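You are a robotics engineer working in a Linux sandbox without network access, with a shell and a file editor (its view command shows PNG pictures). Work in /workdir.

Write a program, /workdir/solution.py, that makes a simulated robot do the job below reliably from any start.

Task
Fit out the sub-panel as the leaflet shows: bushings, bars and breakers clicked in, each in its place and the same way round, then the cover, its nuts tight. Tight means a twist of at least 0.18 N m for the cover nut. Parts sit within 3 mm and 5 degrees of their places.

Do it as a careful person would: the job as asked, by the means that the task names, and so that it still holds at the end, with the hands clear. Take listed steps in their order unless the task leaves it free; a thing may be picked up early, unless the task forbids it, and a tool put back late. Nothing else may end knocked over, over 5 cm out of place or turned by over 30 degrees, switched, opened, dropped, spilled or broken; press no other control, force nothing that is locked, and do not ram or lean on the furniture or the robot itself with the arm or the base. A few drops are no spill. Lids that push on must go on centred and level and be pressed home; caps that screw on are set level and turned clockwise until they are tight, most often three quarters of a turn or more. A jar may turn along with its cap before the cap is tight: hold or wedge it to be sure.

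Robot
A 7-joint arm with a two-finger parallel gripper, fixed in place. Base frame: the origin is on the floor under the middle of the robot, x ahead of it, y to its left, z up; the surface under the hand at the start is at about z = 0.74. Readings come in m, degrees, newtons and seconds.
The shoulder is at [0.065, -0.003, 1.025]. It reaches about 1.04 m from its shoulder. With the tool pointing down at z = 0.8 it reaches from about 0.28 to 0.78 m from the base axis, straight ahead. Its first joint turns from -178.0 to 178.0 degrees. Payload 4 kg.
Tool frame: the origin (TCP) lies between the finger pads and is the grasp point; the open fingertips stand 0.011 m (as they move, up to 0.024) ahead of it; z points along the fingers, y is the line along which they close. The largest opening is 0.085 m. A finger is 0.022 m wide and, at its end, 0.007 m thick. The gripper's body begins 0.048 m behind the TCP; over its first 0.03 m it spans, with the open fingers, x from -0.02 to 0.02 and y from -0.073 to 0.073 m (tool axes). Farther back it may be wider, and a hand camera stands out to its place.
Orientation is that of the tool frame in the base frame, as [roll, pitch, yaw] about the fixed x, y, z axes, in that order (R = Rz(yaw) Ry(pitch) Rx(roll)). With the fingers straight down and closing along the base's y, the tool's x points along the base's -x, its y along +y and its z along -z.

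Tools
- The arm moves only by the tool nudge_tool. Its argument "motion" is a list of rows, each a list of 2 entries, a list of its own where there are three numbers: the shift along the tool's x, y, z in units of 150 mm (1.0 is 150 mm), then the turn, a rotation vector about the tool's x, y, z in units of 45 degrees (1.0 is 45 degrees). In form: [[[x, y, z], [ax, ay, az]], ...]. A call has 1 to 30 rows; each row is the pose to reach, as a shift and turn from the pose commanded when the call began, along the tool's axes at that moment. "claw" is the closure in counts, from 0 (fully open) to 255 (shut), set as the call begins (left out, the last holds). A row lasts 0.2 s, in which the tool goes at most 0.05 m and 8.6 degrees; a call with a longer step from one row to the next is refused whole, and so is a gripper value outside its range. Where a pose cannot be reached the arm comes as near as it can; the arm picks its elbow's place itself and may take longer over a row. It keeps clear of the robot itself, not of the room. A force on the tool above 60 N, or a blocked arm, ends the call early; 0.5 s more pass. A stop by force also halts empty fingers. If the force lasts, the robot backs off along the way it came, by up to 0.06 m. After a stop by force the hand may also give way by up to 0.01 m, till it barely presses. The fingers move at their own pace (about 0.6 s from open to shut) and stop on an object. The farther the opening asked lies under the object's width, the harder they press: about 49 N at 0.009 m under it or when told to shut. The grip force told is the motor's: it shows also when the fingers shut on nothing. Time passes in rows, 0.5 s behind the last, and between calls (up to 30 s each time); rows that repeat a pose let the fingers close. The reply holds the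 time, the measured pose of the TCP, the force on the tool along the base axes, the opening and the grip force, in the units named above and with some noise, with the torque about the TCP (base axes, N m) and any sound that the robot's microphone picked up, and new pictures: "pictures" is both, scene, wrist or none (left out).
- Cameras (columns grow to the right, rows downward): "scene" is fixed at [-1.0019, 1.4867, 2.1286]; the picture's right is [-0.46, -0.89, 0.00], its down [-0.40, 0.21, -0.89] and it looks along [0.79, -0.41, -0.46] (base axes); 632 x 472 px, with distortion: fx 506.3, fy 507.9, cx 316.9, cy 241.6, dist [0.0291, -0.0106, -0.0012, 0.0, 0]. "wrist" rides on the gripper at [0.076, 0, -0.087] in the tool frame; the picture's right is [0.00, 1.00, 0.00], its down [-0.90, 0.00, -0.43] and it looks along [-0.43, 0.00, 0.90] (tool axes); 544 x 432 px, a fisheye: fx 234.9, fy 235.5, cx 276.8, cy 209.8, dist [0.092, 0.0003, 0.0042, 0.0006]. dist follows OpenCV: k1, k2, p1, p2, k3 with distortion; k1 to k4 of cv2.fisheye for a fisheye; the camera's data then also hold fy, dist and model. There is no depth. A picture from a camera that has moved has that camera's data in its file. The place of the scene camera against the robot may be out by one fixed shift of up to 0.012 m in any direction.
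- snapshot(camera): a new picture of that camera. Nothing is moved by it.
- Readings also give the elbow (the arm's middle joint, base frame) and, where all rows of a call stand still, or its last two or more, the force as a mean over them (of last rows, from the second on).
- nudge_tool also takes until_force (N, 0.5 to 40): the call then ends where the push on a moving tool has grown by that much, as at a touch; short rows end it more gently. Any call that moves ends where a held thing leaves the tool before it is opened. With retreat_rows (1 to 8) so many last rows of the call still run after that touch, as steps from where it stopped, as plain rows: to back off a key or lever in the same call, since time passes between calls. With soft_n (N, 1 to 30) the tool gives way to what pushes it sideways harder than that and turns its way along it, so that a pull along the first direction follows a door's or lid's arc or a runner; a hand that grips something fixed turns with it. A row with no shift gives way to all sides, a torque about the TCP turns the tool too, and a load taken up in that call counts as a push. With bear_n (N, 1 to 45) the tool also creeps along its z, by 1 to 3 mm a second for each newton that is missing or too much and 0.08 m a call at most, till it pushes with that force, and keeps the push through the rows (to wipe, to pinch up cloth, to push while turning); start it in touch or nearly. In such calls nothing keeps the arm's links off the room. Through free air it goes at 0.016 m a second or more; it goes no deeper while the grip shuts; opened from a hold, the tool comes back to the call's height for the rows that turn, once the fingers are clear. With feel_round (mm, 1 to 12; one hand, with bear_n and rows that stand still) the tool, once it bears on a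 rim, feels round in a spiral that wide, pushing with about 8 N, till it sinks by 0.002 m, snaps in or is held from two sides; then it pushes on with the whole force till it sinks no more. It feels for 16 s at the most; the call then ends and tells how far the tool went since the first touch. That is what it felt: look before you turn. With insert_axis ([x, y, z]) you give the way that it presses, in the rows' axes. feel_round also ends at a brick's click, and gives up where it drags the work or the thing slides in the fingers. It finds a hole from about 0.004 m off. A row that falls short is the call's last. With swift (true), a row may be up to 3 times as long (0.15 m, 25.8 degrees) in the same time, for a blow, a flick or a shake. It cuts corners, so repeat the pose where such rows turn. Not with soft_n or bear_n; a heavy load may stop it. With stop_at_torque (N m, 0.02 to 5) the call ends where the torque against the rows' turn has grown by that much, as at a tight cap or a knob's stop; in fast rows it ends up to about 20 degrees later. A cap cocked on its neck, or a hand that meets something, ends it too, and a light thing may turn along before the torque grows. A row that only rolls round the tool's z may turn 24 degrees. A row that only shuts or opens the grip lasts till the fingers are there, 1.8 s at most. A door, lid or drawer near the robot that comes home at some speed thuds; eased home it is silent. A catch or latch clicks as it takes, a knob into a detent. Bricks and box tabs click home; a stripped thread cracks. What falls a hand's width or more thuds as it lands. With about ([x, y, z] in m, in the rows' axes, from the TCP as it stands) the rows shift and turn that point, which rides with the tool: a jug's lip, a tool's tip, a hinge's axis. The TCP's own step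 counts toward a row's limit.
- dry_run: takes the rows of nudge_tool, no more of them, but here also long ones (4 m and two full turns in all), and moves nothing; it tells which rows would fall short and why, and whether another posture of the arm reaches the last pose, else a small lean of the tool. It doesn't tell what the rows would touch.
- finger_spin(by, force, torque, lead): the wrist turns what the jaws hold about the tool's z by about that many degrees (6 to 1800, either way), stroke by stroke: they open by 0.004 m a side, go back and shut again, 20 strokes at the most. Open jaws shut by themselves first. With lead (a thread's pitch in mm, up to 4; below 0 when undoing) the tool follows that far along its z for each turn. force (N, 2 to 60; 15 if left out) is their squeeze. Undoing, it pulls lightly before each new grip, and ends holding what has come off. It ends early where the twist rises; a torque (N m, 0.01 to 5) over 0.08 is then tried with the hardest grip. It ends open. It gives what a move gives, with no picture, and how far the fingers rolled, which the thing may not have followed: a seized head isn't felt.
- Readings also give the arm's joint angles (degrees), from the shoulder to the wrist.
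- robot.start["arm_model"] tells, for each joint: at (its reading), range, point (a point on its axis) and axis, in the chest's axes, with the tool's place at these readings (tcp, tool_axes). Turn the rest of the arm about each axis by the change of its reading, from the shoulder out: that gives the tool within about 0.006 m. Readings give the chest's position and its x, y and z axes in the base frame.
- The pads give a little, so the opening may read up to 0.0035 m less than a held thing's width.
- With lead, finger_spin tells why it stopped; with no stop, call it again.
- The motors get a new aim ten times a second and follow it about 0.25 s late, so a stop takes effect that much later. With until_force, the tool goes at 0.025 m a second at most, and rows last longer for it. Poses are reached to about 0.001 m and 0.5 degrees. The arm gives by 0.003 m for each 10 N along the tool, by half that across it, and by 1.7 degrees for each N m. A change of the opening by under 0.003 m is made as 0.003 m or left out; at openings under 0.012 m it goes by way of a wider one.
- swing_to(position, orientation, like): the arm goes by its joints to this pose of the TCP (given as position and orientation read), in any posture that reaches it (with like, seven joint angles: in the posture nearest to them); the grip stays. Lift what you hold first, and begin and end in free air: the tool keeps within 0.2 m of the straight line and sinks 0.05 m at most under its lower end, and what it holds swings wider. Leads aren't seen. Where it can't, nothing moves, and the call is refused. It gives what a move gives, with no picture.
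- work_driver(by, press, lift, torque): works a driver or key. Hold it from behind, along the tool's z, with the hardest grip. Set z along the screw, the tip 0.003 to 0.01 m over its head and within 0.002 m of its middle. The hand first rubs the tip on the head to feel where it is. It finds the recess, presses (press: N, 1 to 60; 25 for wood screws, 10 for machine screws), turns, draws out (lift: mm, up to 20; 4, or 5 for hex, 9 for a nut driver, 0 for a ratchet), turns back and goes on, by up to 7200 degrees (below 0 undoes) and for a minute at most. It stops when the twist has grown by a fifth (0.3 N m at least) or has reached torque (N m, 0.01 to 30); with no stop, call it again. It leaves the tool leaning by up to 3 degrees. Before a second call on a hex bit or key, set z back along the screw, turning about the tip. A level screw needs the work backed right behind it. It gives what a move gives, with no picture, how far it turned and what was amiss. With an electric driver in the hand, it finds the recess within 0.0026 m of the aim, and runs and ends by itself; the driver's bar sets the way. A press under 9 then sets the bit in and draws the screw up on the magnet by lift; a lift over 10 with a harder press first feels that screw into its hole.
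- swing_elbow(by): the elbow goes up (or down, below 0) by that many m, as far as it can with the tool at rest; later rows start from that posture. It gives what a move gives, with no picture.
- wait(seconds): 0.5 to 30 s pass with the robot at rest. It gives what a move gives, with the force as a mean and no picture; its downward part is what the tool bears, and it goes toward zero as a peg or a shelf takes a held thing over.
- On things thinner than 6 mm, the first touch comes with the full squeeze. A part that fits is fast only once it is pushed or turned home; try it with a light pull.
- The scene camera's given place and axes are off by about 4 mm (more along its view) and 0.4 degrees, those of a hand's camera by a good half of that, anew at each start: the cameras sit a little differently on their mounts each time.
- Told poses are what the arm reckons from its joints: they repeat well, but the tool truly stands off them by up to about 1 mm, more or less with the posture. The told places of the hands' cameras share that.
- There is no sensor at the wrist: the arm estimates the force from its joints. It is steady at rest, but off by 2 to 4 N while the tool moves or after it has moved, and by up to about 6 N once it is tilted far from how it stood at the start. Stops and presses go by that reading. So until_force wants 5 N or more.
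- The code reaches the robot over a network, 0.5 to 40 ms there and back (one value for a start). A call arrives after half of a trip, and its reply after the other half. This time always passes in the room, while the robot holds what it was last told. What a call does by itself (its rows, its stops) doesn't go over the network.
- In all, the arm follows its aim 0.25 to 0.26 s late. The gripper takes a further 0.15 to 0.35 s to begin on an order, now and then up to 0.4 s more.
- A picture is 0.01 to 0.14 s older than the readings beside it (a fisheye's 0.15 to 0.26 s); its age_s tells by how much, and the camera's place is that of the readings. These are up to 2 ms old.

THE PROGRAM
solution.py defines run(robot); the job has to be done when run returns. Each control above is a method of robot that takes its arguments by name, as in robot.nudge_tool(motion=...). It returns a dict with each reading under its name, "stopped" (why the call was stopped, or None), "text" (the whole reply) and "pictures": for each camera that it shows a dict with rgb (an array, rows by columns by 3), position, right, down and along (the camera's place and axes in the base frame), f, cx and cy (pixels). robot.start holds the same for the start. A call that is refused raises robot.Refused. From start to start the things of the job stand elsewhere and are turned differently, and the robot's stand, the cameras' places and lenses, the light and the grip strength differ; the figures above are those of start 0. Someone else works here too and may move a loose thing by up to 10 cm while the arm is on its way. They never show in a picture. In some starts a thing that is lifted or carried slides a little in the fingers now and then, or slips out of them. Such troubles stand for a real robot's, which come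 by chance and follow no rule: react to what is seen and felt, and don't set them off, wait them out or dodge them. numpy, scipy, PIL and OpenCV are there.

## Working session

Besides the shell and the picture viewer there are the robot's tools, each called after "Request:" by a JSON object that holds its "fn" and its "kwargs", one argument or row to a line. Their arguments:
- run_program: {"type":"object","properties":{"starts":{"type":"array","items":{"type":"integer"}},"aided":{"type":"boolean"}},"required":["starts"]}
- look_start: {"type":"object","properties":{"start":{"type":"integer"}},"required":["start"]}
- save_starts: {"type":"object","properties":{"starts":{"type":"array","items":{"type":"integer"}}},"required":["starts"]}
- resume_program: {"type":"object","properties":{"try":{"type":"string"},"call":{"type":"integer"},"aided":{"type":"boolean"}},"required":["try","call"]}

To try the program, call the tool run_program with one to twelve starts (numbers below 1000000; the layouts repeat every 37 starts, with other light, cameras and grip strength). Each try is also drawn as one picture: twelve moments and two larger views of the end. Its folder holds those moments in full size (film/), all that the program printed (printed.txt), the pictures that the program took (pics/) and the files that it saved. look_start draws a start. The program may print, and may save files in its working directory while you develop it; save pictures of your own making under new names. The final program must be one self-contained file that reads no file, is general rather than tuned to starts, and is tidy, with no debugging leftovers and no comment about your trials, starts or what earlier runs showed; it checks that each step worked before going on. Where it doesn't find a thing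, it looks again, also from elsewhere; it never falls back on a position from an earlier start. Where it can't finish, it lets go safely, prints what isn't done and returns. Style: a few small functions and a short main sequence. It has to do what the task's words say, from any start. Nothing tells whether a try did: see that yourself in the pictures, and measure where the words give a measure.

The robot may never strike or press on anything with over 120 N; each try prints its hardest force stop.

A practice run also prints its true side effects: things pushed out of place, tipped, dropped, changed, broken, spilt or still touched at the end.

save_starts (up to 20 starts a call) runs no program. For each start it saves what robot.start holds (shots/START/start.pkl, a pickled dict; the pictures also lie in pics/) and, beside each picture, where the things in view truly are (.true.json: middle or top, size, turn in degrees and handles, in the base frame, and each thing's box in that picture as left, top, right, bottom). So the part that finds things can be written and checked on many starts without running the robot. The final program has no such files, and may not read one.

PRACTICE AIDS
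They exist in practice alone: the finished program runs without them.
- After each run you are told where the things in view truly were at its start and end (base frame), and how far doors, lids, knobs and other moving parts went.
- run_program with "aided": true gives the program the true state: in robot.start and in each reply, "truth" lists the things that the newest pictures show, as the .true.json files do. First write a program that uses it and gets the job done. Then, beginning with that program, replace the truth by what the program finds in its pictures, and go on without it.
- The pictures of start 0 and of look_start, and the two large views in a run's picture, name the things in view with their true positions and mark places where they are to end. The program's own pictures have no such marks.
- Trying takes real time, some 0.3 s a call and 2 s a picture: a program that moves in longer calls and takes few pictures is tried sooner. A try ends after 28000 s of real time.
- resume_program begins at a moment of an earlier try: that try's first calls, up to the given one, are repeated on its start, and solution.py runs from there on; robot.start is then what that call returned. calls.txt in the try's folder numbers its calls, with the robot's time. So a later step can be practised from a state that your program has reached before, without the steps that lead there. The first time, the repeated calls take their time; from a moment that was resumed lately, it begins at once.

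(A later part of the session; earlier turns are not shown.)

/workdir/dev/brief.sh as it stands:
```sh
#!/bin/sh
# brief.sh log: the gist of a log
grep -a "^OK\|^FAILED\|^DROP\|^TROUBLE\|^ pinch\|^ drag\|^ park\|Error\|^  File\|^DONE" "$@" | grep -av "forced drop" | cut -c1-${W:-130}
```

Request:
{"fn": "run_program", "kwargs": {
  "starts": [51,54,55,61,74,75,76,77,78,79,80,81]
}}

```text
start 51: the program ran to its end; ended at 3044 s after 1439 calls; force stops 0; side effects: none; picture: runs/025_start51/film.png
truly, at the start (base frame, m): sub-panel can middle [0.711, 0.173, 0.781], turned -88.0 degrees; panel cover middle [0.713, 0.522, 0.769], turned -74.0 degrees; double breaker middle [0.608, -0.103, 0.787], turned -90.0 degrees; lighting breaker middle [0.813, -0.091, 0.752], turned -7.0 degrees; cover nut middle [0.503, 0.555, 0.753], turned -90.0 degrees; arc fault breaker middle [0.806, -0.303, 0.752], turned -112.0 degrees; outlet breaker middle [0.585, -0.305, 0.752], turned 91.0 degrees; lighting breaker middle [0.608, -0.027, 0.787], turned -90.0 degrees; cable bushing middle [0.497, -0.175, 0.759], turned -30.0 degrees; outlet breaker middle [0.715, -0.073, 0.787], turned -90.0 degrees; arc fault breaker middle [0.715, -0.177, 0.787], turned -90.0 degrees; ground bar middle [0.55, -0.11, 0.752], turned 87.0 degrees; neutral bar middle [0.6, -0.204, 0.752], turned 124.0 degrees; cable bushing middle [0.512, -0.045, 0.764], turned -90.0 degrees; cable bushing middle [0.706, -0.122, 0.76], turned -33.0 degrees; cover nut middle [0.503, 0.435, 0.753], turned -90.0 degrees
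truly, at the end (base frame, m): sub-panel can middle [0.712, 0.174, 0.781], turned -88.0 degrees; panel cover middle [0.713, 0.173, 0.821], turned -88.0 degrees; double breaker middle [0.71, 0.25, 0.793], turned -89.0 degrees; lighting breaker middle [0.714, 0.136, 0.793], turned -88.0 degrees; cover nut middle [0.616, 0.279, 0.819], turned 60.0 degrees; arc fault breaker middle [0.715, 0.085, 0.793], turned -88.0 degrees; outlet breaker middle [0.714, 0.111, 0.793], turned -88.0 degrees; lighting breaker middle [0.711, 0.212, 0.793], turned -88.0 degrees; outlet breaker middle [0.713, 0.161, 0.793], turned -88.0 degrees; arc fault breaker middle [0.712, 0.187, 0.793], turned -88.0 degrees; cover nut middle [0.623, 0.063, 0.819], turned -10.0 degrees; cover nut middle [0.802, 0.285, 0.819], turned -13.0 degrees; cover nut middle [0.809, 0.069, 0.819], turned 137.0 degrees; sub-panel leaflet middle [0.982, 0.154, 0.873], turned -90.0 degrees; breaker board middle [0.62, -0.125, 0.748], turned -90.0 degrees

start 54: the program ran to its end; ended at 2478 s after 1105 calls; force stops 0; side effects: none; picture: runs/025_start54/film.png
truly, at the start (base frame, m): sub-panel can middle [0.61, 0.12, 0.781], turned -90.0 degrees; panel cover middle [0.599, 0.502, 0.768], turned -106.0 degrees; double breaker middle [0.508, -0.156, 0.787], turned -89.0 degrees; lighting breaker middle [0.711, -0.226, 0.756], turned -20.0 degrees; cover nut middle [0.4, 0.506, 0.753], turned -89.0 degrees; arc fault breaker middle [0.614, -0.073, 0.787], turned -89.0 degrees; outlet breaker middle [0.607, -0.343, 0.756], turned -90.0 degrees; lighting breaker middle [0.507, -0.08, 0.787], turned -89.0 degrees; cable bushing middle [0.472, -0.277, 0.759], turned -92.0 degrees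; outlet breaker middle [0.474, -0.362, 0.752], turned 23.0 degrees; arc fault breaker middle [0.623, -0.209, 0.786], turned 158.0 degrees; ground bar middle [0.478, -0.225, 0.752], turned -30.0 degrees; neutral bar middle [0.536, -0.256, 0.756], turned -89.0 degrees; cable bushing middle [0.412, -0.099, 0.764], turned -89.0 degrees; cable bushing middle [0.412, -0.221, 0.759], turned 20.0 degrees; cover nut middle [0.42, 0.563, 0.75], turned -147.0 degrees
truly, at the end (base frame, m): sub-panel can middle [0.61, 0.12, 0.781], turned -90.0 degrees; panel cover middle [0.609, 0.121, 0.821], turned -90.0 degrees; double breaker middle [0.61, 0.196, 0.793], turned -90.0 degrees; lighting breaker middle [0.61, 0.082, 0.793], turned -90.0 degrees; cover nut middle [0.703, 0.228, 0.819], turned 151.0 degrees; arc fault breaker middle [0.61, 0.133, 0.793], turned -90.0 degrees; outlet breaker middle [0.61, 0.057, 0.793], turned -90.0 degrees; lighting breaker middle [0.61, 0.158, 0.793], turned -90.0 degrees; outlet breaker middle [0.61, 0.108, 0.793], turned -90.0 degrees; arc fault breaker middle [0.61, 0.031, 0.793], turned -90.0 degrees; cover nut middle [0.703, 0.012, 0.819], turned -106.0 degrees; cover nut middle [0.517, 0.228, 0.819], turned 8.0 degrees; cover nut middle [0.517, 0.012, 0.819], turned 37.0 degrees; sub-panel leaflet middle [0.871, 0.102, 0.873], turned -96.0 degrees; breaker board middle [0.52, -0.178, 0.748], turned -89.0 degrees

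start 55: the program ran to its end; ended at 2704 s after 1207 calls; force stops 0; side effects: none; picture: runs/025_start55/film.png
truly, at the start (base frame, m): sub-panel can middle [0.633, 0.114, 0.781], turned 9.0 degrees; panel cover middle [0.645, 0.39, 0.769], turned -5.0 degrees; double breaker middle [0.558, -0.153, 0.787], turned -90.0 degrees; lighting breaker middle [0.776, -0.246, 0.752], turned 94.0 degrees; cover nut middle [0.446, 0.394, 0.753], turned -96.0 degrees; arc fault breaker middle [0.665, -0.071, 0.787], turned -90.0 degrees; outlet breaker middle [0.665, -0.279, 0.787], turned -90.0 degrees; lighting breaker middle [0.549, -0.371, 0.752], turned 79.0 degrees; cable bushing middle [0.44, -0.231, 0.76], turned -11.0 degrees; outlet breaker middle [0.665, -0.123, 0.787], turned -90.0 degrees; arc fault breaker middle [0.665, -0.227, 0.787], turned -90.0 degrees; ground bar middle [0.53, -0.253, 0.756], turned -90.0 degrees; neutral bar middle [0.585, -0.253, 0.756], turned -90.0 degrees; cable bushing middle [0.462, -0.095, 0.764], turned -90.0 degrees; cable bushing middle [0.735, -0.145, 0.757], turned 97.0 degrees; cover nut middle [0.439, 0.45, 0.753], turned -62.0 degrees
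truly, at the end (base frame, m): sub-panel can middle [0.633, 0.114, 0.781], turned 8.0 degrees; panel cover middle [0.633, 0.114, 0.821], turned 8.0 degrees; double breaker middle [0.557, 0.103, 0.793], turned 8.0 degrees; lighting breaker middle [0.671, 0.12, 0.793], turned 8.0 degrees; cover nut middle [0.54, 0.007, 0.819], turned 75.0 degrees; arc fault breaker middle [0.721, 0.127, 0.793], turned 8.0 degrees; outlet breaker middle [0.646, 0.116, 0.793], turned 8.0 degrees; lighting breaker middle [0.595, 0.109, 0.793], turned 8.0 degrees; outlet breaker middle [0.696, 0.123, 0.793], turned 8.0 degrees; arc fault breaker middle [0.62, 0.112, 0.793], turned 8.0 degrees; cover nut middle [0.513, 0.191, 0.819], turned 117.0 degrees; cover nut middle [0.753, 0.038, 0.819], turned -19.0 degrees; cover nut middle [0.726, 0.222, 0.819], turned 113.0 degrees; sub-panel leaflet middle [0.925, 0.229, 0.873], turned -94.0 degrees; panel cover board middle [0.57, 0.415, 0.749], turned -90.0 degrees

start 61: the program ran to its end; ended at 2393 s after 1073 calls; force stops 1, the hardest at 60 N; side effects: none; picture: runs/025_start61/film.png
truly, at the start (base frame, m): sub-panel can middle [0.615, 0.02, 0.781], turned -82.0 degrees; panel cover middle [0.568, 0.439, 0.766], turned 99.0 degrees; double breaker middle [0.508, -0.253, 0.787], turned -90.0 degrees; lighting breaker middle [0.537, -0.363, 0.758], turned 115.0 degrees; cover nut middle [0.385, 0.441, 0.754], turned -109.0 degrees; arc fault breaker middle [0.615, -0.171, 0.787], turned -90.0 degrees; outlet breaker middle [0.602, -0.444, 0.756], turned -90.0 degrees; lighting breaker middle [0.508, -0.177, 0.787], turned -90.0 degrees; cable bushing middle [0.394, -0.325, 0.761], turned -7.0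 degrees; outlet breaker middle [0.615, -0.223, 0.787], turned -90.0 degrees; arc fault breaker middle [0.621, -0.364, 0.786], turned -178.0 degrees; ground bar middle [0.48, -0.353, 0.756], turned -90.0 degrees; neutral bar middle [0.723, -0.34, 0.746], turned -70.0 degrees; cable bushing middle [0.43, -0.221, 0.759], turned 117.0 degrees; cable bushing middle [0.412, -0.275, 0.764], turned -90.0 degrees; cover nut middle [0.388, 0.286, 0.753], turned -171.0 degrees
truly, at the end (base frame, m): sub-panel can middle [0.613, 0.019, 0.781], turned -82.0 degrees; panel cover middle [0.613, 0.019, 0.821], turned -82.0 degrees; double breaker middle [0.603, 0.095, 0.793], turned -82.0 degrees; lighting breaker middle [0.619, -0.018, 0.793], turned -82.0 degrees; cover nut middle [0.536, -0.1, 0.819], turned 142.0 degrees; arc fault breaker middle [0.612, 0.032, 0.793], turned -82.0 degrees; outlet breaker middle [0.622, -0.044, 0.793], turned -82.0 degrees; lighting breaker middle [0.608, 0.057, 0.793], turned -82.0 degrees; outlet breaker middle [0.615, 0.007, 0.793], turned -82.0 degrees; arc fault breaker middle [0.626, -0.069, 0.793], turned -82.0 degrees; cover nut middle [0.691, 0.139, 0.819], turned 78.0 degrees; cover nut middle [0.72, -0.075, 0.819], turned 155.0 degrees; cover nut middle [0.507, 0.114, 0.819], turned -97.0 degrees; sub-panel leaflet middle [0.902, 0.112, 0.873], turned -86.0 degrees; breaker board middle [0.52, -0.275, 0.748], turned -90.0 degrees

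start 74: the program ran to its end; ended at 2446 s after 1149 calls; force stops 0; side effects: none; picture: runs/025_start74/film.png
truly, at the start (base frame, m): sub-panel can middle [0.47, 0.509, 0.781], turned -40.0 degrees; panel cover middle [0.158, 0.751, 0.766], turned -13.0 degrees; double breaker middle [0.609, 0.251, 0.787], turned -45.0 degrees; lighting breaker middle [0.7, 0.311, 0.787], turned -45.0 degrees; cover nut middle [0.069, 0.642, 0.753], turned -45.0 degrees; arc fault breaker middle [0.626, 0.385, 0.787], turned -45.0 degrees; outlet breaker middle [0.774, 0.238, 0.787], turned -45.0 degrees; lighting breaker middle [0.555, 0.305, 0.787], turned -45.0 degrees; cable bushing middle [0.634, 0.092, 0.759], turned 156.0 degrees; outlet breaker middle [0.761, 0.082, 0.752], turned -132.0 degrees; arc fault breaker middle [0.791, 0.366, 0.752], turned -48.0 degrees; ground bar middle [0.62, 0.158, 0.752], turned -66.0 degrees; neutral bar middle [0.684, 0.209, 0.752], turned -71.0 degrees; cable bushing middle [0.709, 0.112, 0.756], turned -68.0 degrees; cable bushing middle [0.556, 0.168, 0.764], turned -45.0 degrees; cover nut middle [0.154, 0.557, 0.753], turned -45.0 degrees
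truly, at the end (base frame, m): sub-panel can middle [0.47, 0.509, 0.781], turned -40.0 degrees; panel cover middle [0.469, 0.509, 0.821], turned -40.0 degrees; double breaker middle [0.412, 0.559, 0.793], turned -40.0 degrees; lighting breaker middle [0.499, 0.485, 0.793], turned -40.0 degrees; cover nut middle [0.327, 0.508, 0.819], turned 33.0 degrees; arc fault breaker middle [0.46, 0.517, 0.793], turned -40.0 degrees; outlet breaker middle [0.48, 0.501, 0.793], turned -41.0 degrees; lighting breaker middle [0.441, 0.534, 0.793], turned -41.0 degrees; outlet breaker middle [0.518, 0.468, 0.793], turned -40.0 degrees; arc fault breaker middle [0.538, 0.452, 0.793], turned -40.0 degrees; cover nut middle [0.448, 0.65, 0.819], turned -82.0 degrees; cover nut middle [0.492, 0.368, 0.819], turned 33.0 degrees; cover nut middle [0.612, 0.51, 0.819], turned 169.0 degrees; breaker board middle [0.632, 0.244, 0.748], turned -45.0 degrees; sub-panel leaflet middle [0.633, 0.785, 0.873], turned -57.0 degrees

start 75: the program ran to its end; ended at 2425 s after 1088 calls; force stops 0; side effects: none; picture: runs/025_start75/film.png
truly, at the start (base frame, m): sub-panel can middle [0.608, 0.07, 0.781], turned -80.0 degrees; panel cover middle [0.557, 0.466, 0.769], turned 32.0 degrees; double breaker middle [0.508, -0.203, 0.787], turned -90.0 degrees; lighting breaker middle [0.618, -0.299, 0.787], turned -137.0 degrees; cover nut middle [0.395, 0.459, 0.753], turned -80.0 degrees; arc fault breaker middle [0.615, -0.121, 0.787], turned -90.0 degrees; outlet breaker middle [0.635, -0.395, 0.756], turned -90.0 degrees; lighting breaker middle [0.508, -0.127, 0.787], turned -90.0 degrees; cable bushing middle [0.412, -0.305, 0.764], turned -90.0 degrees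; outlet breaker middle [0.615, -0.173, 0.787], turned -90.0 degrees; arc fault breaker middle [0.71, -0.231, 0.756], turned 0.0 degrees; ground bar middle [0.48, -0.303, 0.756], turned -90.0 degrees; neutral bar middle [0.436, -0.238, 0.752], turned 67.0 degrees; cable bushing middle [0.529, -0.394, 0.753], turned 130.0 degrees; cable bushing middle [0.388, -0.251, 0.759], turned -8.0 degrees; cover nut middle [0.412, 0.352, 0.753], turned -135.0 degrees
truly, at the end (base frame, m): sub-panel can middle [0.607, 0.07, 0.781], turned -80.0 degrees; panel cover middle [0.607, 0.071, 0.821], turned -80.0 degrees; double breaker middle [0.594, 0.145, 0.793], turned -80.0 degrees; lighting breaker middle [0.614, 0.033, 0.793], turned -81.0 degrees; cover nut middle [0.717, -0.02, 0.819], turned 160.0 degrees; arc fault breaker middle [0.605, 0.083, 0.793], turned -80.0 degrees; outlet breaker middle [0.618, 0.008, 0.793], turned -80.0 degrees; lighting breaker middle [0.601, 0.108, 0.793], turned -81.0 degrees; outlet breaker middle [0.609, 0.058, 0.793], turned -80.0 degrees; arc fault breaker middle [0.622, -0.017, 0.793], turned -80.0 degrees; cover nut middle [0.534, -0.052, 0.819], turned -74.0 degrees; cover nut middle [0.497, 0.161, 0.819], turned -14.0 degrees; cover nut middle [0.681, 0.193, 0.819], turned 5.0 degrees; sub-panel leaflet middle [0.883, 0.127, 0.873], turned -98.0 degrees; breaker board middle [0.52, -0.225, 0.748], turned -90.0 degrees

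start 76: the program ran to its end; ended at 2529 s after 1149 calls; force stops 0; side effects: none; picture: runs/025_start76/film.png
truly, at the start (base frame, m): sub-panel can middle [0.488, 0.521, 0.781], turned -47.0 degrees; panel cover middle [0.195, 0.745, 0.767], turned 30.0 degrees; double breaker middle [0.609, 0.251, 0.787], turned -45.0 degrees; lighting breaker middle [0.803, 0.358, 0.752], turned -134.0 degrees; cover nut middle [0.069, 0.642, 0.753], turned -45.0 degrees; arc fault breaker middle [0.626, 0.385, 0.787], turned -45.0 degrees; outlet breaker middle [0.774, 0.238, 0.787], turned -45.0 degrees; lighting breaker middle [0.555, 0.305, 0.787], turned -45.0 degrees; cable bushing middle [0.613, 0.111, 0.764], turned -45.0 degrees; outlet breaker middle [0.832, 0.174, 0.752], turned -9.0 degrees; arc fault breaker middle [0.737, 0.275, 0.787], turned -45.0 degrees; ground bar middle [0.66, 0.161, 0.756], turned -45.0 degrees; neutral bar middle [0.711, 0.191, 0.752], turned 6.0 degrees; cable bushing middle [0.5, 0.224, 0.764], turned -45.0 degrees; cable bushing middle [0.556, 0.168, 0.764], turned -45.0 degrees; cover nut middle [-0.006, 0.686, 0.747], turned -64.0 degrees
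truly, at the end (base frame, m): sub-panel can middle [0.487, 0.521, 0.781], turned -47.0 degrees; panel cover middle [0.489, 0.521, 0.821], turned -47.0 degrees; double breaker middle [0.435, 0.576, 0.793], turned -46.0 degrees; lighting breaker middle [0.514, 0.493, 0.793], turned -47.0 degrees; cover nut middle [0.481, 0.663, 0.819], turned -77.0 degrees; arc fault breaker middle [0.479, 0.53, 0.793], turned -47.0 degrees; outlet breaker middle [0.496, 0.512, 0.793], turned -47.0 degrees; lighting breaker middle [0.461, 0.549, 0.793], turned -47.0 degrees; outlet breaker middle [0.531, 0.475, 0.793], turned -47.0 degrees; arc fault breaker middle [0.549, 0.456, 0.793], turned -46.0 degrees; cover nut middle [0.346, 0.536, 0.819], turned -69.0 degrees; cover nut middle [0.629, 0.507, 0.819], turned -139.0 degrees; cover nut middle [0.494, 0.379, 0.819], turned -165.0 degrees; breaker board middle [0.632, 0.244, 0.748], turned -45.0 degrees; sub-panel leaflet middle [0.668, 0.765, 0.873], turned -38.0 degrees

start 77: the program ran to its end; ended at 2191 s after 1040 calls; force stops 0; side effects: none; picture: runs/025_start77/film.png
truly, at the start (base frame, m): sub-panel can middle [0.52, 0.471, 0.781], turned -38.0 degrees; panel cover middle [0.225, 0.709, 0.767], turned -146.0 degrees; double breaker middle [0.644, 0.216, 0.787], turned -45.0 degrees; lighting breaker middle [0.77, 0.37, 0.756], turned 22.0 degrees; cover nut middle [0.057, 0.636, 0.75], turned 150.0 degrees; arc fault breaker middle [0.662, 0.349, 0.787], turned -45.0 degrees; outlet breaker middle [0.8, 0.109, 0.78], turned -35.0 degrees; lighting breaker middle [0.59, 0.27, 0.787], turned -45.0 degrees; cable bushing middle [0.648, 0.076, 0.764], turned -45.0 degrees; outlet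 breaker middle [0.699, 0.313, 0.787], turned -45.0 degrees; arc fault breaker middle [0.865, 0.308, 0.752], turned -171.0 degrees; ground bar middle [0.695, 0.125, 0.756], turned -45.0 degrees; neutral bar middle [0.734, 0.164, 0.756], turned -45.0 degrees; cable bushing middle [0.535, 0.189, 0.764], turned -45.0 degrees; cable bushing middle [0.592, 0.132, 0.764], turned -45.0 degrees; cover nut middle [0.189, 0.519, 0.753], turned -46.0 degrees
truly, at the end (base frame, m): sub-panel can middle [0.52, 0.47, 0.781], turned -38.0 degrees; panel cover middle [0.519, 0.469, 0.821], turned -38.0 degrees; double breaker middle [0.459, 0.517, 0.793], turned -38.0 degrees; lighting breaker middle [0.55, 0.447, 0.793], turned -38.0 degrees; cover nut middle [0.662, 0.477, 0.819], turned 13.0 degrees; arc fault breaker middle [0.509, 0.478, 0.793], turned -38.0 degrees; outlet breaker middle [0.57, 0.431, 0.793], turned -38.0 degrees; lighting breaker middle [0.489, 0.493, 0.793], turned -38.0 degrees; outlet breaker middle [0.53, 0.462, 0.793], turned -38.0 degrees; arc fault breaker middle [0.59, 0.415, 0.793], turned -38.0 degrees; cover nut middle [0.548, 0.33, 0.819], turned -160.0 degrees; cover nut middle [0.491, 0.61, 0.819], turned -103.0 degrees; cover nut middle [0.377, 0.463, 0.819], turned 62.0 degrees; sub-panel leaflet middle [0.725, 0.684, 0.873], turned -51.0 degrees; breaker board middle [0.668, 0.208, 0.748], turned -45.0 degrees

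start 78: the program ran to its end; ended at 2563 s after 1225 calls; force stops 0; side effects: none; picture: runs/025_start78/film.png
truly, at the start (base frame, m): sub-panel can middle [0.516, 0.479, 0.781], turned -49.0 degrees; panel cover middle [0.252, 0.723, 0.769], turned -17.0 degrees; double breaker middle [0.644, 0.216, 0.787], turned -45.0 degrees; lighting breaker middle [0.725, 0.296, 0.786], turned -112.0 degrees; cover nut middle [0.105, 0.607, 0.753], turned -45.0 degrees; arc fault breaker middle [0.662, 0.349, 0.787], turned -45.0 degrees; outlet breaker middle [0.809, 0.202, 0.787], turned -45.0 degrees; lighting breaker middle [0.521, 0.218, 0.786], turned 142.0 degrees; cable bushing middle [0.613, 0.084, 0.759], turned 121.0 degrees; outlet breaker middle [0.919, 0.169, 0.752], turned -68.0 degrees; arc fault breaker middle [0.772, 0.239, 0.787], turned -45.0 degrees; ground bar middle [0.695, 0.125, 0.756], turned -45.0 degrees; neutral bar middle [0.742, 0.188, 0.752], turned -46.0 degrees; cable bushing middle [0.763, 0.069, 0.753], turned -77.0 degrees; cable bushing middle [0.592, 0.132, 0.764], turned -45.0 degrees; cover nut middle [0.19, 0.522, 0.753], turned -45.0 degrees
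truly, at the end (base frame, m): sub-panel can middle [0.514, 0.477, 0.781], turned -50.0 degrees; panel cover middle [0.515, 0.477, 0.821], turned -50.0 degrees; double breaker middle [0.465, 0.535, 0.793], turned -50.0 degrees; lighting breaker middle [0.539, 0.448, 0.793], turned -50.0 degrees; cover nut middle [0.515, 0.62, 0.819], turned 113.0 degrees; arc fault breaker middle [0.506, 0.487, 0.793], turned -50.0 degrees; outlet breaker middle [0.523, 0.468, 0.793], turned -50.0 degrees; lighting breaker middle [0.49, 0.506, 0.793], turned -50.0 degrees; outlet breaker middle [0.556, 0.429, 0.793], turned -50.0 degrees; arc fault breaker middle [0.572, 0.41, 0.793], turned -49.0 degrees; cover nut middle [0.514, 0.335, 0.819], turned 14.0 degrees; cover nut middle [0.655, 0.455, 0.819], turned 176.0 degrees; cover nut middle [0.374, 0.499, 0.819], turned -96.0 degrees; breaker board middle [0.668, 0.209, 0.748], turned -45.0 degrees; sub-panel leaflet middle [0.711, 0.717, 0.873], turned -43.0 degrees

start 79: the program ran to its end; ended at 2417 s after 1102 calls; force stops 0; side effects: none; picture: runs/025_start79/film.png
truly, at the start (base frame, m): sub-panel can middle [0.451, 0.463, 0.781], turned -43.0 degrees; panel cover middle [0.201, 0.697, 0.769], turned 156.0 degrees; double breaker middle [0.573, 0.216, 0.787], turned -45.0 degrees; lighting breaker middle [0.665, 0.276, 0.787], turned -45.0 degrees; cover nut middle [0.029, 0.606, 0.753], turned -39.0 degrees; arc fault breaker middle [0.591, 0.349, 0.787], turned -45.0 degrees; outlet breaker middle [0.793, 0.173, 0.78], turned 129.0 degrees; lighting breaker middle [0.52, 0.27, 0.787], turned -45.0 degrees; cable bushing middle [0.55, 0.094, 0.759], turned 109.0 degrees; outlet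 breaker middle [0.628, 0.313, 0.787], turned -45.0 degrees; arc fault breaker middle [0.776, 0.325, 0.752], turned 37.0 degrees; ground bar middle [0.617, 0.111, 0.752], turned -54.0 degrees; neutral bar middle [0.663, 0.164, 0.756], turned -45.0 degrees; cable bushing middle [0.433, 0.186, 0.76], turned -140.0 degrees; cable bushing middle [0.53, 0.16, 0.759], turned 73.0 degrees; cover nut middle [0.122, 0.531, 0.753], turned -39.0 degrees
truly, at the end (base frame, m): sub-panel can middle [0.451, 0.462, 0.781], turned -43.0 degrees; panel cover middle [0.45, 0.461, 0.821], turned -43.0 degrees; double breaker middle [0.395, 0.514, 0.793], turned -43.0 degrees; lighting breaker middle [0.479, 0.436, 0.793], turned -43.0 degrees; cover nut middle [0.308, 0.468, 0.819], turned -155.0 degrees; arc fault breaker middle [0.442, 0.471, 0.793], turned -44.0 degrees; outlet breaker middle [0.497, 0.419, 0.793], turned -43.0 degrees; lighting breaker middle [0.423, 0.488, 0.793], turned -43.0 degrees; outlet breaker middle [0.46, 0.453, 0.793], turned -43.0 degrees; arc fault breaker middle [0.516, 0.401, 0.793], turned -43.0 degrees; cover nut middle [0.593, 0.456, 0.819], turned -129.0 degrees; cover nut middle [0.466, 0.32, 0.819], turned 56.0 degrees; cover nut middle [0.435, 0.604, 0.819], turned 66.0 degrees; breaker board middle [0.597, 0.209, 0.748], turned -45.0 degrees; sub-panel leaflet middle [0.622, 0.703, 0.873], turned -43.0 degrees

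start 80: the program ran to its end; ended at 2414 s after 1107 calls; force stops 0; side effects: none; picture: runs/025_start80/film.png
truly, at the start (base frame, m): sub-panel can middle [0.68, 0.117, 0.781], turned -90.0 degrees; panel cover middle [0.707, 0.444, 0.769], turned -14.0 degrees; double breaker middle [0.608, -0.153, 0.787], turned -90.0 degrees; lighting breaker middle [0.812, -0.208, 0.752], turned -33.0 degrees; cover nut middle [0.502, 0.569, 0.747], turned 45.0 degrees; arc fault breaker middle [0.715, -0.071, 0.787], turned -90.0 degrees; outlet breaker middle [0.633, -0.351, 0.752], turned 111.0 degrees; lighting breaker middle [0.608, -0.077, 0.787], turned -90.0 degrees; cable bushing middle [0.523, -0.22, 0.759], turned -146.0 degrees; outlet breaker middle [0.715, -0.123, 0.787], turned -90.0 degrees; arc fault breaker middle [0.515, -0.29, 0.786], turned 96.0 degrees; ground bar middle [0.58, -0.253, 0.756], turned -90.0 degrees; neutral bar middle [0.632, -0.268, 0.752], turned 127.0 degrees; cable bushing middle [0.537, -0.065, 0.76], turned -153.0 degrees; cable bushing middle [0.512, -0.175, 0.764], turned -90.0 degrees; cover nut middle [0.522, 0.37, 0.753], turned -90.0 degrees
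truly, at the end (base frame, m): sub-panel can middle [0.679, 0.117, 0.781], turned -90.0 degrees; panel cover middle [0.68, 0.116, 0.821], turned -90.0 degrees; double breaker middle [0.68, 0.193, 0.793], turned -90.0 degrees; lighting breaker middle [0.679, 0.079, 0.793], turned -90.0 degrees; cover nut middle [0.772, 0.008, 0.819], turned -124.0 degrees; arc fault breaker middle [0.68, 0.13, 0.793], turned -90.0 degrees; outlet breaker middle [0.679, 0.053, 0.793], turned -90.0 degrees; lighting breaker middle [0.68, 0.155, 0.793], turned -91.0 degrees; outlet breaker middle [0.679, 0.104, 0.793], turned -91.0 degrees; arc fault breaker middle [0.679, 0.028, 0.793], turned -90.0 degrees; cover nut middle [0.773, 0.224, 0.819], turned -146.0 degrees; cover nut middle [0.586, 0.01, 0.819], turned -108.0 degrees; cover nut middle [0.587, 0.226, 0.819], turned 145.0 degrees; breaker board middle [0.62, -0.175, 0.748], turned -90.0 degrees; sub-panel leaflet middle [1.003, 0.129, 0.873], turned -86.0 degrees

start 81: the program ran to its end; ended at 3018 s after 1278 calls; force stops 0; side effects: none; picture: runs/025_start81/film.png
truly, at the start (base frame, m): sub-panel can middle [0.59, 0.121, 0.781], turned -93.0 degrees; panel cover middle [0.579, 0.493, 0.769], turned 114.0 degrees; double breaker middle [0.508, -0.153, 0.787], turned -90.0 degrees; lighting breaker middle [0.615, -0.175, 0.787], turned -90.0 degrees; cover nut middle [0.42, 0.515, 0.753], turned -79.0 degrees; arc fault breaker middle [0.615, -0.071, 0.787], turned -90.0 degrees; outlet breaker middle [0.569, -0.347, 0.756], turned -90.0 degrees; lighting breaker middle [0.508, -0.077, 0.787], turned -90.0 degrees; cable bushing middle [0.701, -0.123, 0.753], turned -140.0 degrees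; outlet breaker middle [0.615, -0.123, 0.787], turned -90.0 degrees; arc fault breaker middle [0.615, -0.227, 0.787], turned -90.0 degrees; ground bar middle [0.449, -0.258, 0.752], turned -138.0 degrees; neutral bar middle [0.535, -0.253, 0.756], turned -90.0 degrees; cable bushing middle [0.412, -0.095, 0.764], turned -90.0 degrees; cable bushing middle [0.387, -0.201, 0.76], turned -168.0 degrees; cover nut middle [0.444, 0.397, 0.753], turned -79.0 degrees
truly, at the end (base frame, m): sub-panel can middle [0.589, 0.12, 0.781], turned -93.0 degrees; panel cover middle [0.587, 0.12, 0.821], turned -93.0 degrees; double breaker middle [0.593, 0.196, 0.793], turned -93.0 degrees; lighting breaker middle [0.591, 0.158, 0.793], turned -93.0 degrees; cover nut middle [0.676, 0.007, 0.819], turned 145.0 degrees; arc fault breaker middle [0.589, 0.133, 0.793], turned -93.0 degrees; outlet breaker middle [0.585, 0.057, 0.793], turned -93.0 degrees; lighting breaker middle [0.587, 0.082, 0.793], turned -93.0 degrees; outlet breaker middle [0.588, 0.108, 0.793], turned -93.0 degrees; arc fault breaker middle [0.584, 0.032, 0.793], turned -93.0 degrees; cover nut middle [0.49, 0.018, 0.819], turned -11.0 degrees; cover nut middle [0.502, 0.233, 0.819], turned -34.0 degrees; cover nut middle [0.688, 0.223, 0.819], turned 151.0 degrees; breaker board middle [0.519, -0.173, 0.748], turned -90.0 degrees; sub-panel leaflet middle [0.897, 0.179, 0.873], turned -104.0 degrees
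```

```bash
cd /workdir; for d in runs/025_start*; do echo "== $d $(cat $d/printed.txt | head -c 200)"; W=90 dev/brief.sh $d/log.txt; done; grep -ah "gone?" runs/025_start*/log.txt
```

```text
== runs/025_start51 
 park outlet breaker 0.8
TROUBLE call 263: a part slipped out of the fingers 
TROUBLE call 328: a part slipped out of the fingers 
TROUBLE call 549: a part slipped out of the fingers 
DONE call 1436 t 3040.6
== runs/025_start54 
TROUBLE call 333: a part slipped out of the fingers 
TROUBLE call 334: a part slipped out of the fingers 
TROUBLE call 434: a part slipped out of the fingers 
DONE call 1102 t 2474.6
== runs/025_start55 
TROUBLE call 205: the bushing is not where it was 
TROUBLE call 419: a part slipped out of the fingers 
TROUBLE call 420: a part slipped out of the fingers 
TROUBLE call 531: no lighting breaker was found 
DONE call 1204 t 2700.1
== runs/025_start61 
TROUBLE call 247: the neutral bar is not where it was 
DONE call 1070 t 2389.4
== runs/025_start74 
TROUBLE call 899: the nut is not where it was 
DONE call 1146 t 2442.4
== runs/025_start75 
TROUBLE call 292: the neutral bar did not click in 
DONE call 1085 t 2421.4
== runs/025_start76 
 park arc fault breaker 1.11
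TROUBLE call 456: no lighting breaker was found 
DONE call 1146 t 2526.1
== runs/025_start77 
DONE call 1037 t 2187.9
== runs/025_start78 
TROUBLE call 80: the bushing is not where it was 
 park arc fault breaker 1.46
 park outlet breaker 1.38
 park double breaker 1.06
DONE call 1222 t 2559.9
== runs/025_start79 
TROUBLE call 494: the outlet breaker did not click in 
DONE call 1099 t 2413.8
== runs/025_start80 
TROUBLE call 233: a part slipped out of the fingers 
DONE call 1104 t 2410.9
== runs/025_start81 
TROUBLE call 314: a part slipped out of the fingers 
TROUBLE call 343: a part slipped out of the fingers 
TROUBLE call 485: the double breaker did not go into its place 
TROUBLE call 620: no lighting breaker was found 
TROUBLE call 680: a part slipped out of the fingers 
TROUBLE call 732: a part slipped out of the fingers 
DONE call 1275 t 3014.3
  gone? arc fault breaker -0.0 0.45
  gone? outlet breaker 0.04 0.27
  gone? arc fault breaker 0.03 0.35
```

```bash
cd /workdir; for s in 55 76 81; do echo "== $s"; grep -a -B24 -A8 "no lighting breaker" runs/025_start$s/log.txt | grep -av "refresh\|hold\|  can \|aligned\|entered\|press" | cut -c1-130; done
```

```text
== 55
  hover 0.39 [ 0.3  0.5 -0.1] [-0.  -0.  -0.2]
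  grip 75.2 75.0 [ 0.1 -0.1  0.5] [-0.1 -0.   0. ]
  put [-0.1 -0.3  0.7] [-0.1 -0.   0.1] [1.2, -1.5, 1.1]
  gone? outlet breaker 0.04 0.27
  found outlet breaker [568.63, -246.67, 757.77] lean 90.0 True share 0.3 gain 0.37
  search lighting breaker [567.92, -246.33, 758.82]
  fallen lighting breaker [247.95, -37.23, 777.12] False [0.28, 0.02, 0.65, 1.0]
  search lighting breaker [570.88, -174.73, 747.75]
  fallen lighting breaker [271.04, -139.69, 793.57] False [0.18, 0.02, 0.61, 1.0]
  search lighting breaker [633.76, 113.36, 781.32]
  fallen lighting breaker [574.43, 29.59, 769.32] False [0.26, 0.06, -0.11, 1.0]
  search lighting breaker [570.51, 415.31, 749.0]
  fallen lighting breaker [380.96, 160.83, 771.73] False [0.2, 0.03, 0.25, 1.0]
  found lighting breaker [568.1, -246.39, 757.44] lean 90.0 True share 0.45 gain 0.65
TROUBLE call 531: no lighting breaker was found 
  found lighting breaker [568.07, -246.73, 756.63] lean 86.95 False share 0.37 gain 0.56
  inspected [-0.3 -0.  -2.9] [-0.4  3.3  0.5]
  fallen lighting breaker [568.23, -246.79, 756.81] True [0.32, 0.14, 0.56, 1.0]
  found lighting breaker [568.53, -246.68, 757.3] lean 90.0 True share 0.32 gain 0.56
  inspected [ 0.6 -0.2  2.8] [ 0.4 -3.3 -0.4]
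 move lighting breaker call 546 t 1304.1 cost 10.13 False w 75.0 tilt 45.0 45.0 9.5 [568.05, -232.99, 790.76]
  hover 0.5 [-0.8 -1.1 -0.3] [-0.   0.  -0.1]
  grip 74.7 75.0 [ 0.3  0.2 -0.1] [ 0.  -0.   0.1]
== 76
  fallen lighting breaker [470.03, 89.14, 760.88] False [0.12, 0.03, 0.06, 1.0]
  search lighting breaker [632.66, 244.01, 747.75]
  fallen lighting breaker [674.91, 193.11, 756.85] False [0.1, 0.01, 0.27, 0.0]
  search lighting breaker [487.62, 521.18, 781.42]
  fallen lighting breaker [522.28, 481.13, 788.11] False [0.2, 0.04, -0.08, 1.0]
  search lighting breaker [215.24, 661.16, 749.0]
  fallen lighting breaker [464.0, 882.67, 846.87] False [0.17, 0.01, -0.01, 1.0]
  found lighting breaker [670.73, 184.63, 757.84] lean 90.0 True share 0.37 gain 0.48
  found arc fault breaker [735.39, 274.82, 784.98] lean 0.0 True share 0.4 gain 0.41
  inspected [-1.   0.3 -0.2] [ 0.  -0.  -0.3]
 park arc fault breaker 1.11
  hover 0.38 [ 1.6 -1.2  0.1] [ 0.   0.  -0.1]
  grip 42.1 42.0 [-0.2 -0.1  0.4] [ 0.   0.  -0.1]
  put [-0.1 -0.   0.3] [-0.  -0.   0.2] [-0.6, 0.8, -0.4]
TROUBLE call 456: no lighting breaker was found 
  found lighting breaker [671.06, 184.82, 757.66] lean 90.0 True share 0.4 gain 0.36
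  inspected [ 0.3  0.2 -0.2] [0.  0.  0.1]
 move lighting breaker call 464 t 1085.7 cost 10.26 False w 75.0 tilt 45.0 45.0 9.5 [665.54, 197.29, 790.76]
  hover 0.46 [-0.7 -2.6 -0.4] [-0.  -0.   0.2]
  grip 74.7 75.0 [ 0.2 -0.2  1. ] [-0.2  0.  -0.1]
  put [-0.4  0.  -0.1] [-0.   0.1  0.1] [-1.5, -0.1, -2.0]
  found lighting breaker [671.29, 186.82, 785.12] lean 0.0 True share 0.43 gain 0.39
== 81
    ! 592 snap  [-5.0, 0.1, 21.2]
STEP 8 call 595 t 1419.4
  found outlet breaker [614.37, -124.4, 785.32] lean 0.0 True share 0.51 gain 0.66
  inspected [ 0.4 -0.3  0.4] [0. 0. 0.]
 move outlet breaker call 599 t 1430.5 cost 1.07 True w 42.0 tilt 0.0 0.0 9.5 [588.45, 105.96, 831.61]
  hover 0.55 [-0.6 -0.9 -0.2] [-0.  -0.   0.1]
  grip 42.0 42.0 [-0.5 -0.1 -0.2] [-0.1 -0.3 -0.1]
    ! 617 snap  [-4.0, -2.6, 20.3]
STEP 9 call 620 t 1462.8
TROUBLE call 620: no lighting breaker was found 
  search lighting breaker [519.1, -176.06, 747.75]
  fallen lighting breaker [506.47, -78.09, 785.45] True [0.39, 0.15, 0.34, 1.0]
  found lighting breaker [506.57, -78.08, 785.48] lean 0.0 True share 0.42 gain 0.35
  found lighting breaker [506.96, -77.88, 785.62] lean 0.0 True share 0.41 gain 0.3
  inspected [0.4 0.2 0.1] [-0.  -0.   0.2]
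 move lighting breaker call 636 t 1515.3 cost 1.07 True w 42.0 tilt 0.0 0.0 9.5 [586.93, 80.78, 831.61]
```

```bash
cd /workdir; for s in 75 79; do echo "== $s"; grep -a -B22 -A16 "did not click" runs/025_start$s/log.txt | cut -c1-130; done; echo == 61;  grep -a -B8 -A5 "60 N\|above" runs/025_start61/log.txt | cut -c1-150 | head -30
```

```text
== 75
  inspected [-0.4  0.7 -2. ] [ 1.000e-01 -2.000e-01  1.799e+02]
 move neutral bar call 253 t 616.4 cost 0.71 True w 12.0 tilt 0.0 0.0 9.5 [666.8, 128.98, 803.2]
  hover 0.57 [-0.8  0.2  0. ] [-0.  -0.  -0.1]
  grip 11.8 12.0 [-0.5 -0.5  0.4] [ 0.3 -0.  -0.4]
  hold 0.46 0.49 [ 1.7 -0.1 -1.7] [-0.2  0.2 -0.1]
  can 0.52 [-0.2  0.5  0.6] [-0.2  0.1 -0. ]
  hold 0.27 0.29 [ 0.7 -0.2 -1.6] [-0.1  4.4 -0.3]
  can 0.49 [-0.1 -0.3 -0.2] [ 0.   0.1 -0. ]
  aligned [-0.1  0.4  9.4] [-0.2 -0.   0. ]
  entered [0.5 0.2 4.2] [ 0.6 -0.   0.4] [-2.34, -1.4, 5.7]
  pushed [ 0.7 -0.2  1.5] [ 0.6 -0.2  0.2] [-3.76, -2.25, 10.93]
  press 22 3.94 [-7.43, -3.57, 20.5] 
  press 32 3.84 [-11.42, -4.61, 30.4] 
  press 42 -0.36 [-15.29, -5.22, 39.1] 
  pressed False [ 0.3  0.6 -3. ] [-0.1 -0.1  0.2] [-1.11, -1.94, 1.71]
  can 0.51 [ 0.  -0.2 -0.8] [-0.  -0.1  0.1]
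  press 15 10.37 [-4.4, -1.22, 12.05] 
  press 30 10.27 [-10.63, -3.16, 28.69] 
  press 45 10.27 [-14.46, -4.79, 43.33] 
  press 45 10.27 [-14.62, -4.79, 45.17] 
  press 50 10.17 [-15.44, -5.17, 48.91] 
  press 55 10.17 [-15.56, -5.15, 51.71] 
TROUBLE call 292: the neutral bar did not click in 
  found neutral bar [665.65, 131.74, 784.63] lean 4.8 False share 0.53 gain 0.21
  inspected [-0.7  3.5  4.1] [ 5.  -0.2 -0.4]
  fallen neutral bar [665.48, 131.47, 784.25] True [0.66, 0.1, 0.25, 1.0]
  found neutral bar [665.54, 131.55, 784.02] lean 4.89 False share 0.58 gain 0.24
  inspected [-0.6 -0.3 -0.6] [-0.4  2.4  0.5]
 move neutral bar call 306 t 709.8 cost 6.18 False w 12.0 tilt 4.89 0.0 9.5 [758.0, -140.0, 775.82]
  hover 0.47 [-0.1 -0.1  0. ] [-0.  -0.  -0.2]
  grip 11.8 12.0 [0.2 0.6 0.2] [-0.   0.1 -0.2]
  pull [-0.2, -0.2, -1.4] None
  hold 0.34 0.46 [-1.1 -0.5 -0.9] [-0.3  0.4 -0.1]
  put [0.6 0.1 1.1] [ 0.  -0.   0.2] [-1.4, -1.8, 2.2]
  found neutral bar [759.48, -140.19, 750.68] lean 0.0 True share 0.39 gain 0.33
  inspected [ 0.9 -0.3 -1. ] [-0.   0.  -0.2]
 move neutral bar call 323 t 759.7 cost 0.72 True w 12.0 tilt 0.14 0.0 9.5 [666.5, 129.06, 803.2]
  hover 0.42 [-0.8 -0.2  0.1] [0.  0.  0.1]
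  grip 11.8 12.0 [-0.1  0.2  0.1] [-0.1  0.1  0. ]
== 79
    ! 445 snap  [-8.2, -10.1, 31.3]
  press 32 3.33 [-7.54, -9.78, 29.37] snap
  pressed True [ 0.4 -0.2  0.3] [-0.  -0.1  0.1] [-1.09, -2.6, 5.15]
STEP 10 call 448 t 1000.4
  found outlet breaker [792.64, 172.28, 779.4] lean 0.0 True share 0.42 gain 0.41
  inspected [-0.7 -0.2  0.1] [ 0.  -0.  -0.4]
 move outlet breaker call 452 t 1009.4 cost 3.06 True w 42.0 tilt 16.01 15.0 9.5 [502.21, 416.13, 833.11]
  hover 0.41 [ 1.2  0.2 -0.1] [-0.   0.   1.3]
  grip 42.3 42.0 [-0.   0.   0.3] [ 0.3  0.1 -0.2]
  hold 0.29 0.41 [-2.8  0.6  4. ] [-0.9  1.1  0.3]
  can 0.53 [0.1 0.3 0.1] [ 0.1 -0.1  0.1]
  hold 0.33 0.37 [2.1 0.6 0. ] [-0.5  1.8 -0.1]
  can 0.49 [ 0.  -0.2  0.2] [ 0.  -0.1 -0. ]
  aligned [ 0.7  0.2 13. ] [ 0.3  0.  -0.3]
  entered [1.1 0.8 3.5] [ 0.6 -0.1 -0.3] [2.84, -7.69, 3.87]
  press 22 6.52 [-0.42, -13.35, 19.44] 
  press 32 6.42 [-3.29, -16.69, 30.18] 
  press 42 5.52 [-6.56, -20.47, 39.96] 
  pressed False [ 0.3 -0.3  2.9] [-0.1  0.2 -0.1] [3.06, -9.14, 1.01]
  can 0.38 [-0.1 -0.1  0. ] [-0.1  0.5  0. ]
    ! 492  stopped in row 7: the force on the tool changed by as much as was aske [-1.8, -3.0, 1.9]
    ! 493  stopped in row 2: the force on the tool changed by as much as was aske [-1.9, -3.0, 0.4]
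TROUBLE call 494: the outlet breaker did not click in 
  found outlet breaker [497.06, 418.32, 796.53] lean 11.09 False share 0.43 gain 0.32
  inspected [3.3 4.5 5.6] [ 8.5 -6.9  0. ]
  fallen outlet breaker [496.71, 417.47, 796.53] True [0.4, 0.1, 0.13, 1.0]
  found outlet breaker [496.71, 417.48, 796.53] lean 9.46 False share 0.43 gain 0.13
  inspected [-0.7 -2.1 -0.2] [-1.8  0.5 -0. ]
 move outlet breaker call 512 t 1111.5 cost 8.04 False w 75.0 tilt 9.46 0.0 9.5 [640.05, 158.05, 793.96]
  hover 0.34 [-0.7 -0.  -0. ] [ 0. -0.  1.]
  grip 75.3 75.0 [ 0.2 -0.4 -0.3] [-0.1  0.3 -0.2]
  pull [-0.2, -4.1, -2.8] None
  hold 0.21 0.26 [-1.7 -0.2  0.6] [-0.2 -2.1  0.1]
  put [ 0.7 -0.2 -0.8] [-0.1 -0.1 -0. ] [-0.7, -3.3, -0.4]
  found outlet breaker [641.97, 149.96, 785.19] lean 0.0 True share 0.48 gain 0.35
  inspected [ 1.2 -1.9  0.5] [ 0.1  0.1 -0.6]
 move outlet breaker call 534 t 1171.1 cost 1.07 True w 42.0 tilt 0.0 0.0 9.5 [498.51, 419.7, 831.61]
  hover 0.35 [ 0.4  0.6 -0.1] [ 0.  0. -0.]
  grip 42.0 42.0 [-0.4 -0.2 -0.2] [0.2 0.1 0.2]
== 61
 move cover call 601 t 1285.3 cost 0.73 True w 9.6 tilt 5.85 0.0 9.5 [659.68, 25.03, 839.73]
  hover 0.58 [-0.4  0.9  0.3] [ 0.1 -0.   0.1]
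  grip 10.0 9.6 [-0.2  0.4  0.4] [ 0. -0.  0.]
  hold 0.43 0.44 [-0.2  0.4  1.5] [-0.5 -0.  -0.2]
  can 0.36 [-1.   0.2  0.5] [0.  0.4 0.1]
  hold 0.41 0.41 [-0.1 -0.  -0.1] [ 0.  -0.1 -0. ]
  can 0.37 [-0.2 -0.5 -0.5] [ 0.   0.  -0.1]
  aligned [ 0.3 -0.1 16. ] [-0.1  0.  -0.1]
    ! 626  stopped in row 10: the force on the tool passed its limit at 60 N (the [-0.8, 0.9, -4.9]
  entered [-0.3 -0.3  0.9] [0.2 0.5 0.2] [0.29, 0.88, -2.45]
  pressed False [-0.3 -0.  -0.5] [0.1 0.3 0.2] [-0.59, 0.64, -3.03]
  cover 0.65 [-0.3  0.1  0.1] [-0.1 -0.2  0.1]
STEP 13 call 635 t 1339.7
  found nut [431.7, 218.02, 753.38] lean 0.0 True share 0.66 gain 0.57
```

```bash
cd /workdir; grep -a "lighting\|TROUBLE\|STEP\|gone\|search" runs/025_start81/log.txt | sed -n '1,60p' | cut -c1-125
```

```text
STEP 0 call 46 t 170.2
  search double breaker [519.1, -176.06, 747.75]
  search lighting breaker [519.1, -176.06, 747.75]
  fallen lighting breaker [613.98, -176.14, 784.94] True [0.44, 0.14, 0.31, 1.0]
  found lighting breaker [613.78, -176.08, 785.03] lean 0.0 True share 0.43 gain 0.32
STEP 1 call 102 t 329.1
STEP 2 call 192 t 549.6
STEP 3 call 235 t 639.1
STEP 4 call 300 t 765.2
TROUBLE call 314: a part slipped out of the fingers 
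  search neutral bar [569.04, -208.53, 809.72]
TROUBLE call 343: a part slipped out of the fingers 
  search neutral bar [753.53, -111.05, 750.7]
STEP 5 call 434 t 1091.5
TROUBLE call 485: the double breaker did not go into its place 
STEP 6 call 538 t 1319.0
  found lighting breaker [613.5, -176.46, 785.64] lean 0.0 True share 0.43 gain 0.24
 move lighting breaker call 543 t 1328.7 cost 1.07 True w 42.0 tilt 0.0 0.0 9.5 [591.32, 157.26, 831.61]
STEP 7 call 566 t 1372.8
STEP 8 call 595 t 1419.4
STEP 9 call 620 t 1462.8
TROUBLE call 620: no lighting breaker was found 
  search lighting breaker [519.1, -176.06, 747.75]
  fallen lighting breaker [506.47, -78.09, 785.45] True [0.39, 0.15, 0.34, 1.0]
  found lighting breaker [506.57, -78.08, 785.48] lean 0.0 True share 0.42 gain 0.35
  found lighting breaker [506.96, -77.88, 785.62] lean 0.0 True share 0.41 gain 0.3
 move lighting breaker call 636 t 1515.3 cost 1.07 True w 42.0 tilt 0.0 0.0 9.5 [586.93, 80.78, 831.61]
STEP 10 call 664 t 1558.3
TROUBLE call 680: a part slipped out of the fingers 
  search outlet breaker [569.06, -344.22, 760.3]
TROUBLE call 732: a part slipped out of the fingers 
  search outlet breaker [594.32, -389.95, 788.28]
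  gone? arc fault breaker 0.03 0.35
STEP 11 call 790 t 1879.6
STEP 12 call 818 t 1922.7
STEP 13 call 852 t 1981.1
STEP 14 call 953 t 2242.8
STEP 15 call 1060 t 2505.2
STEP 16 call 1168 t 2753.6
```

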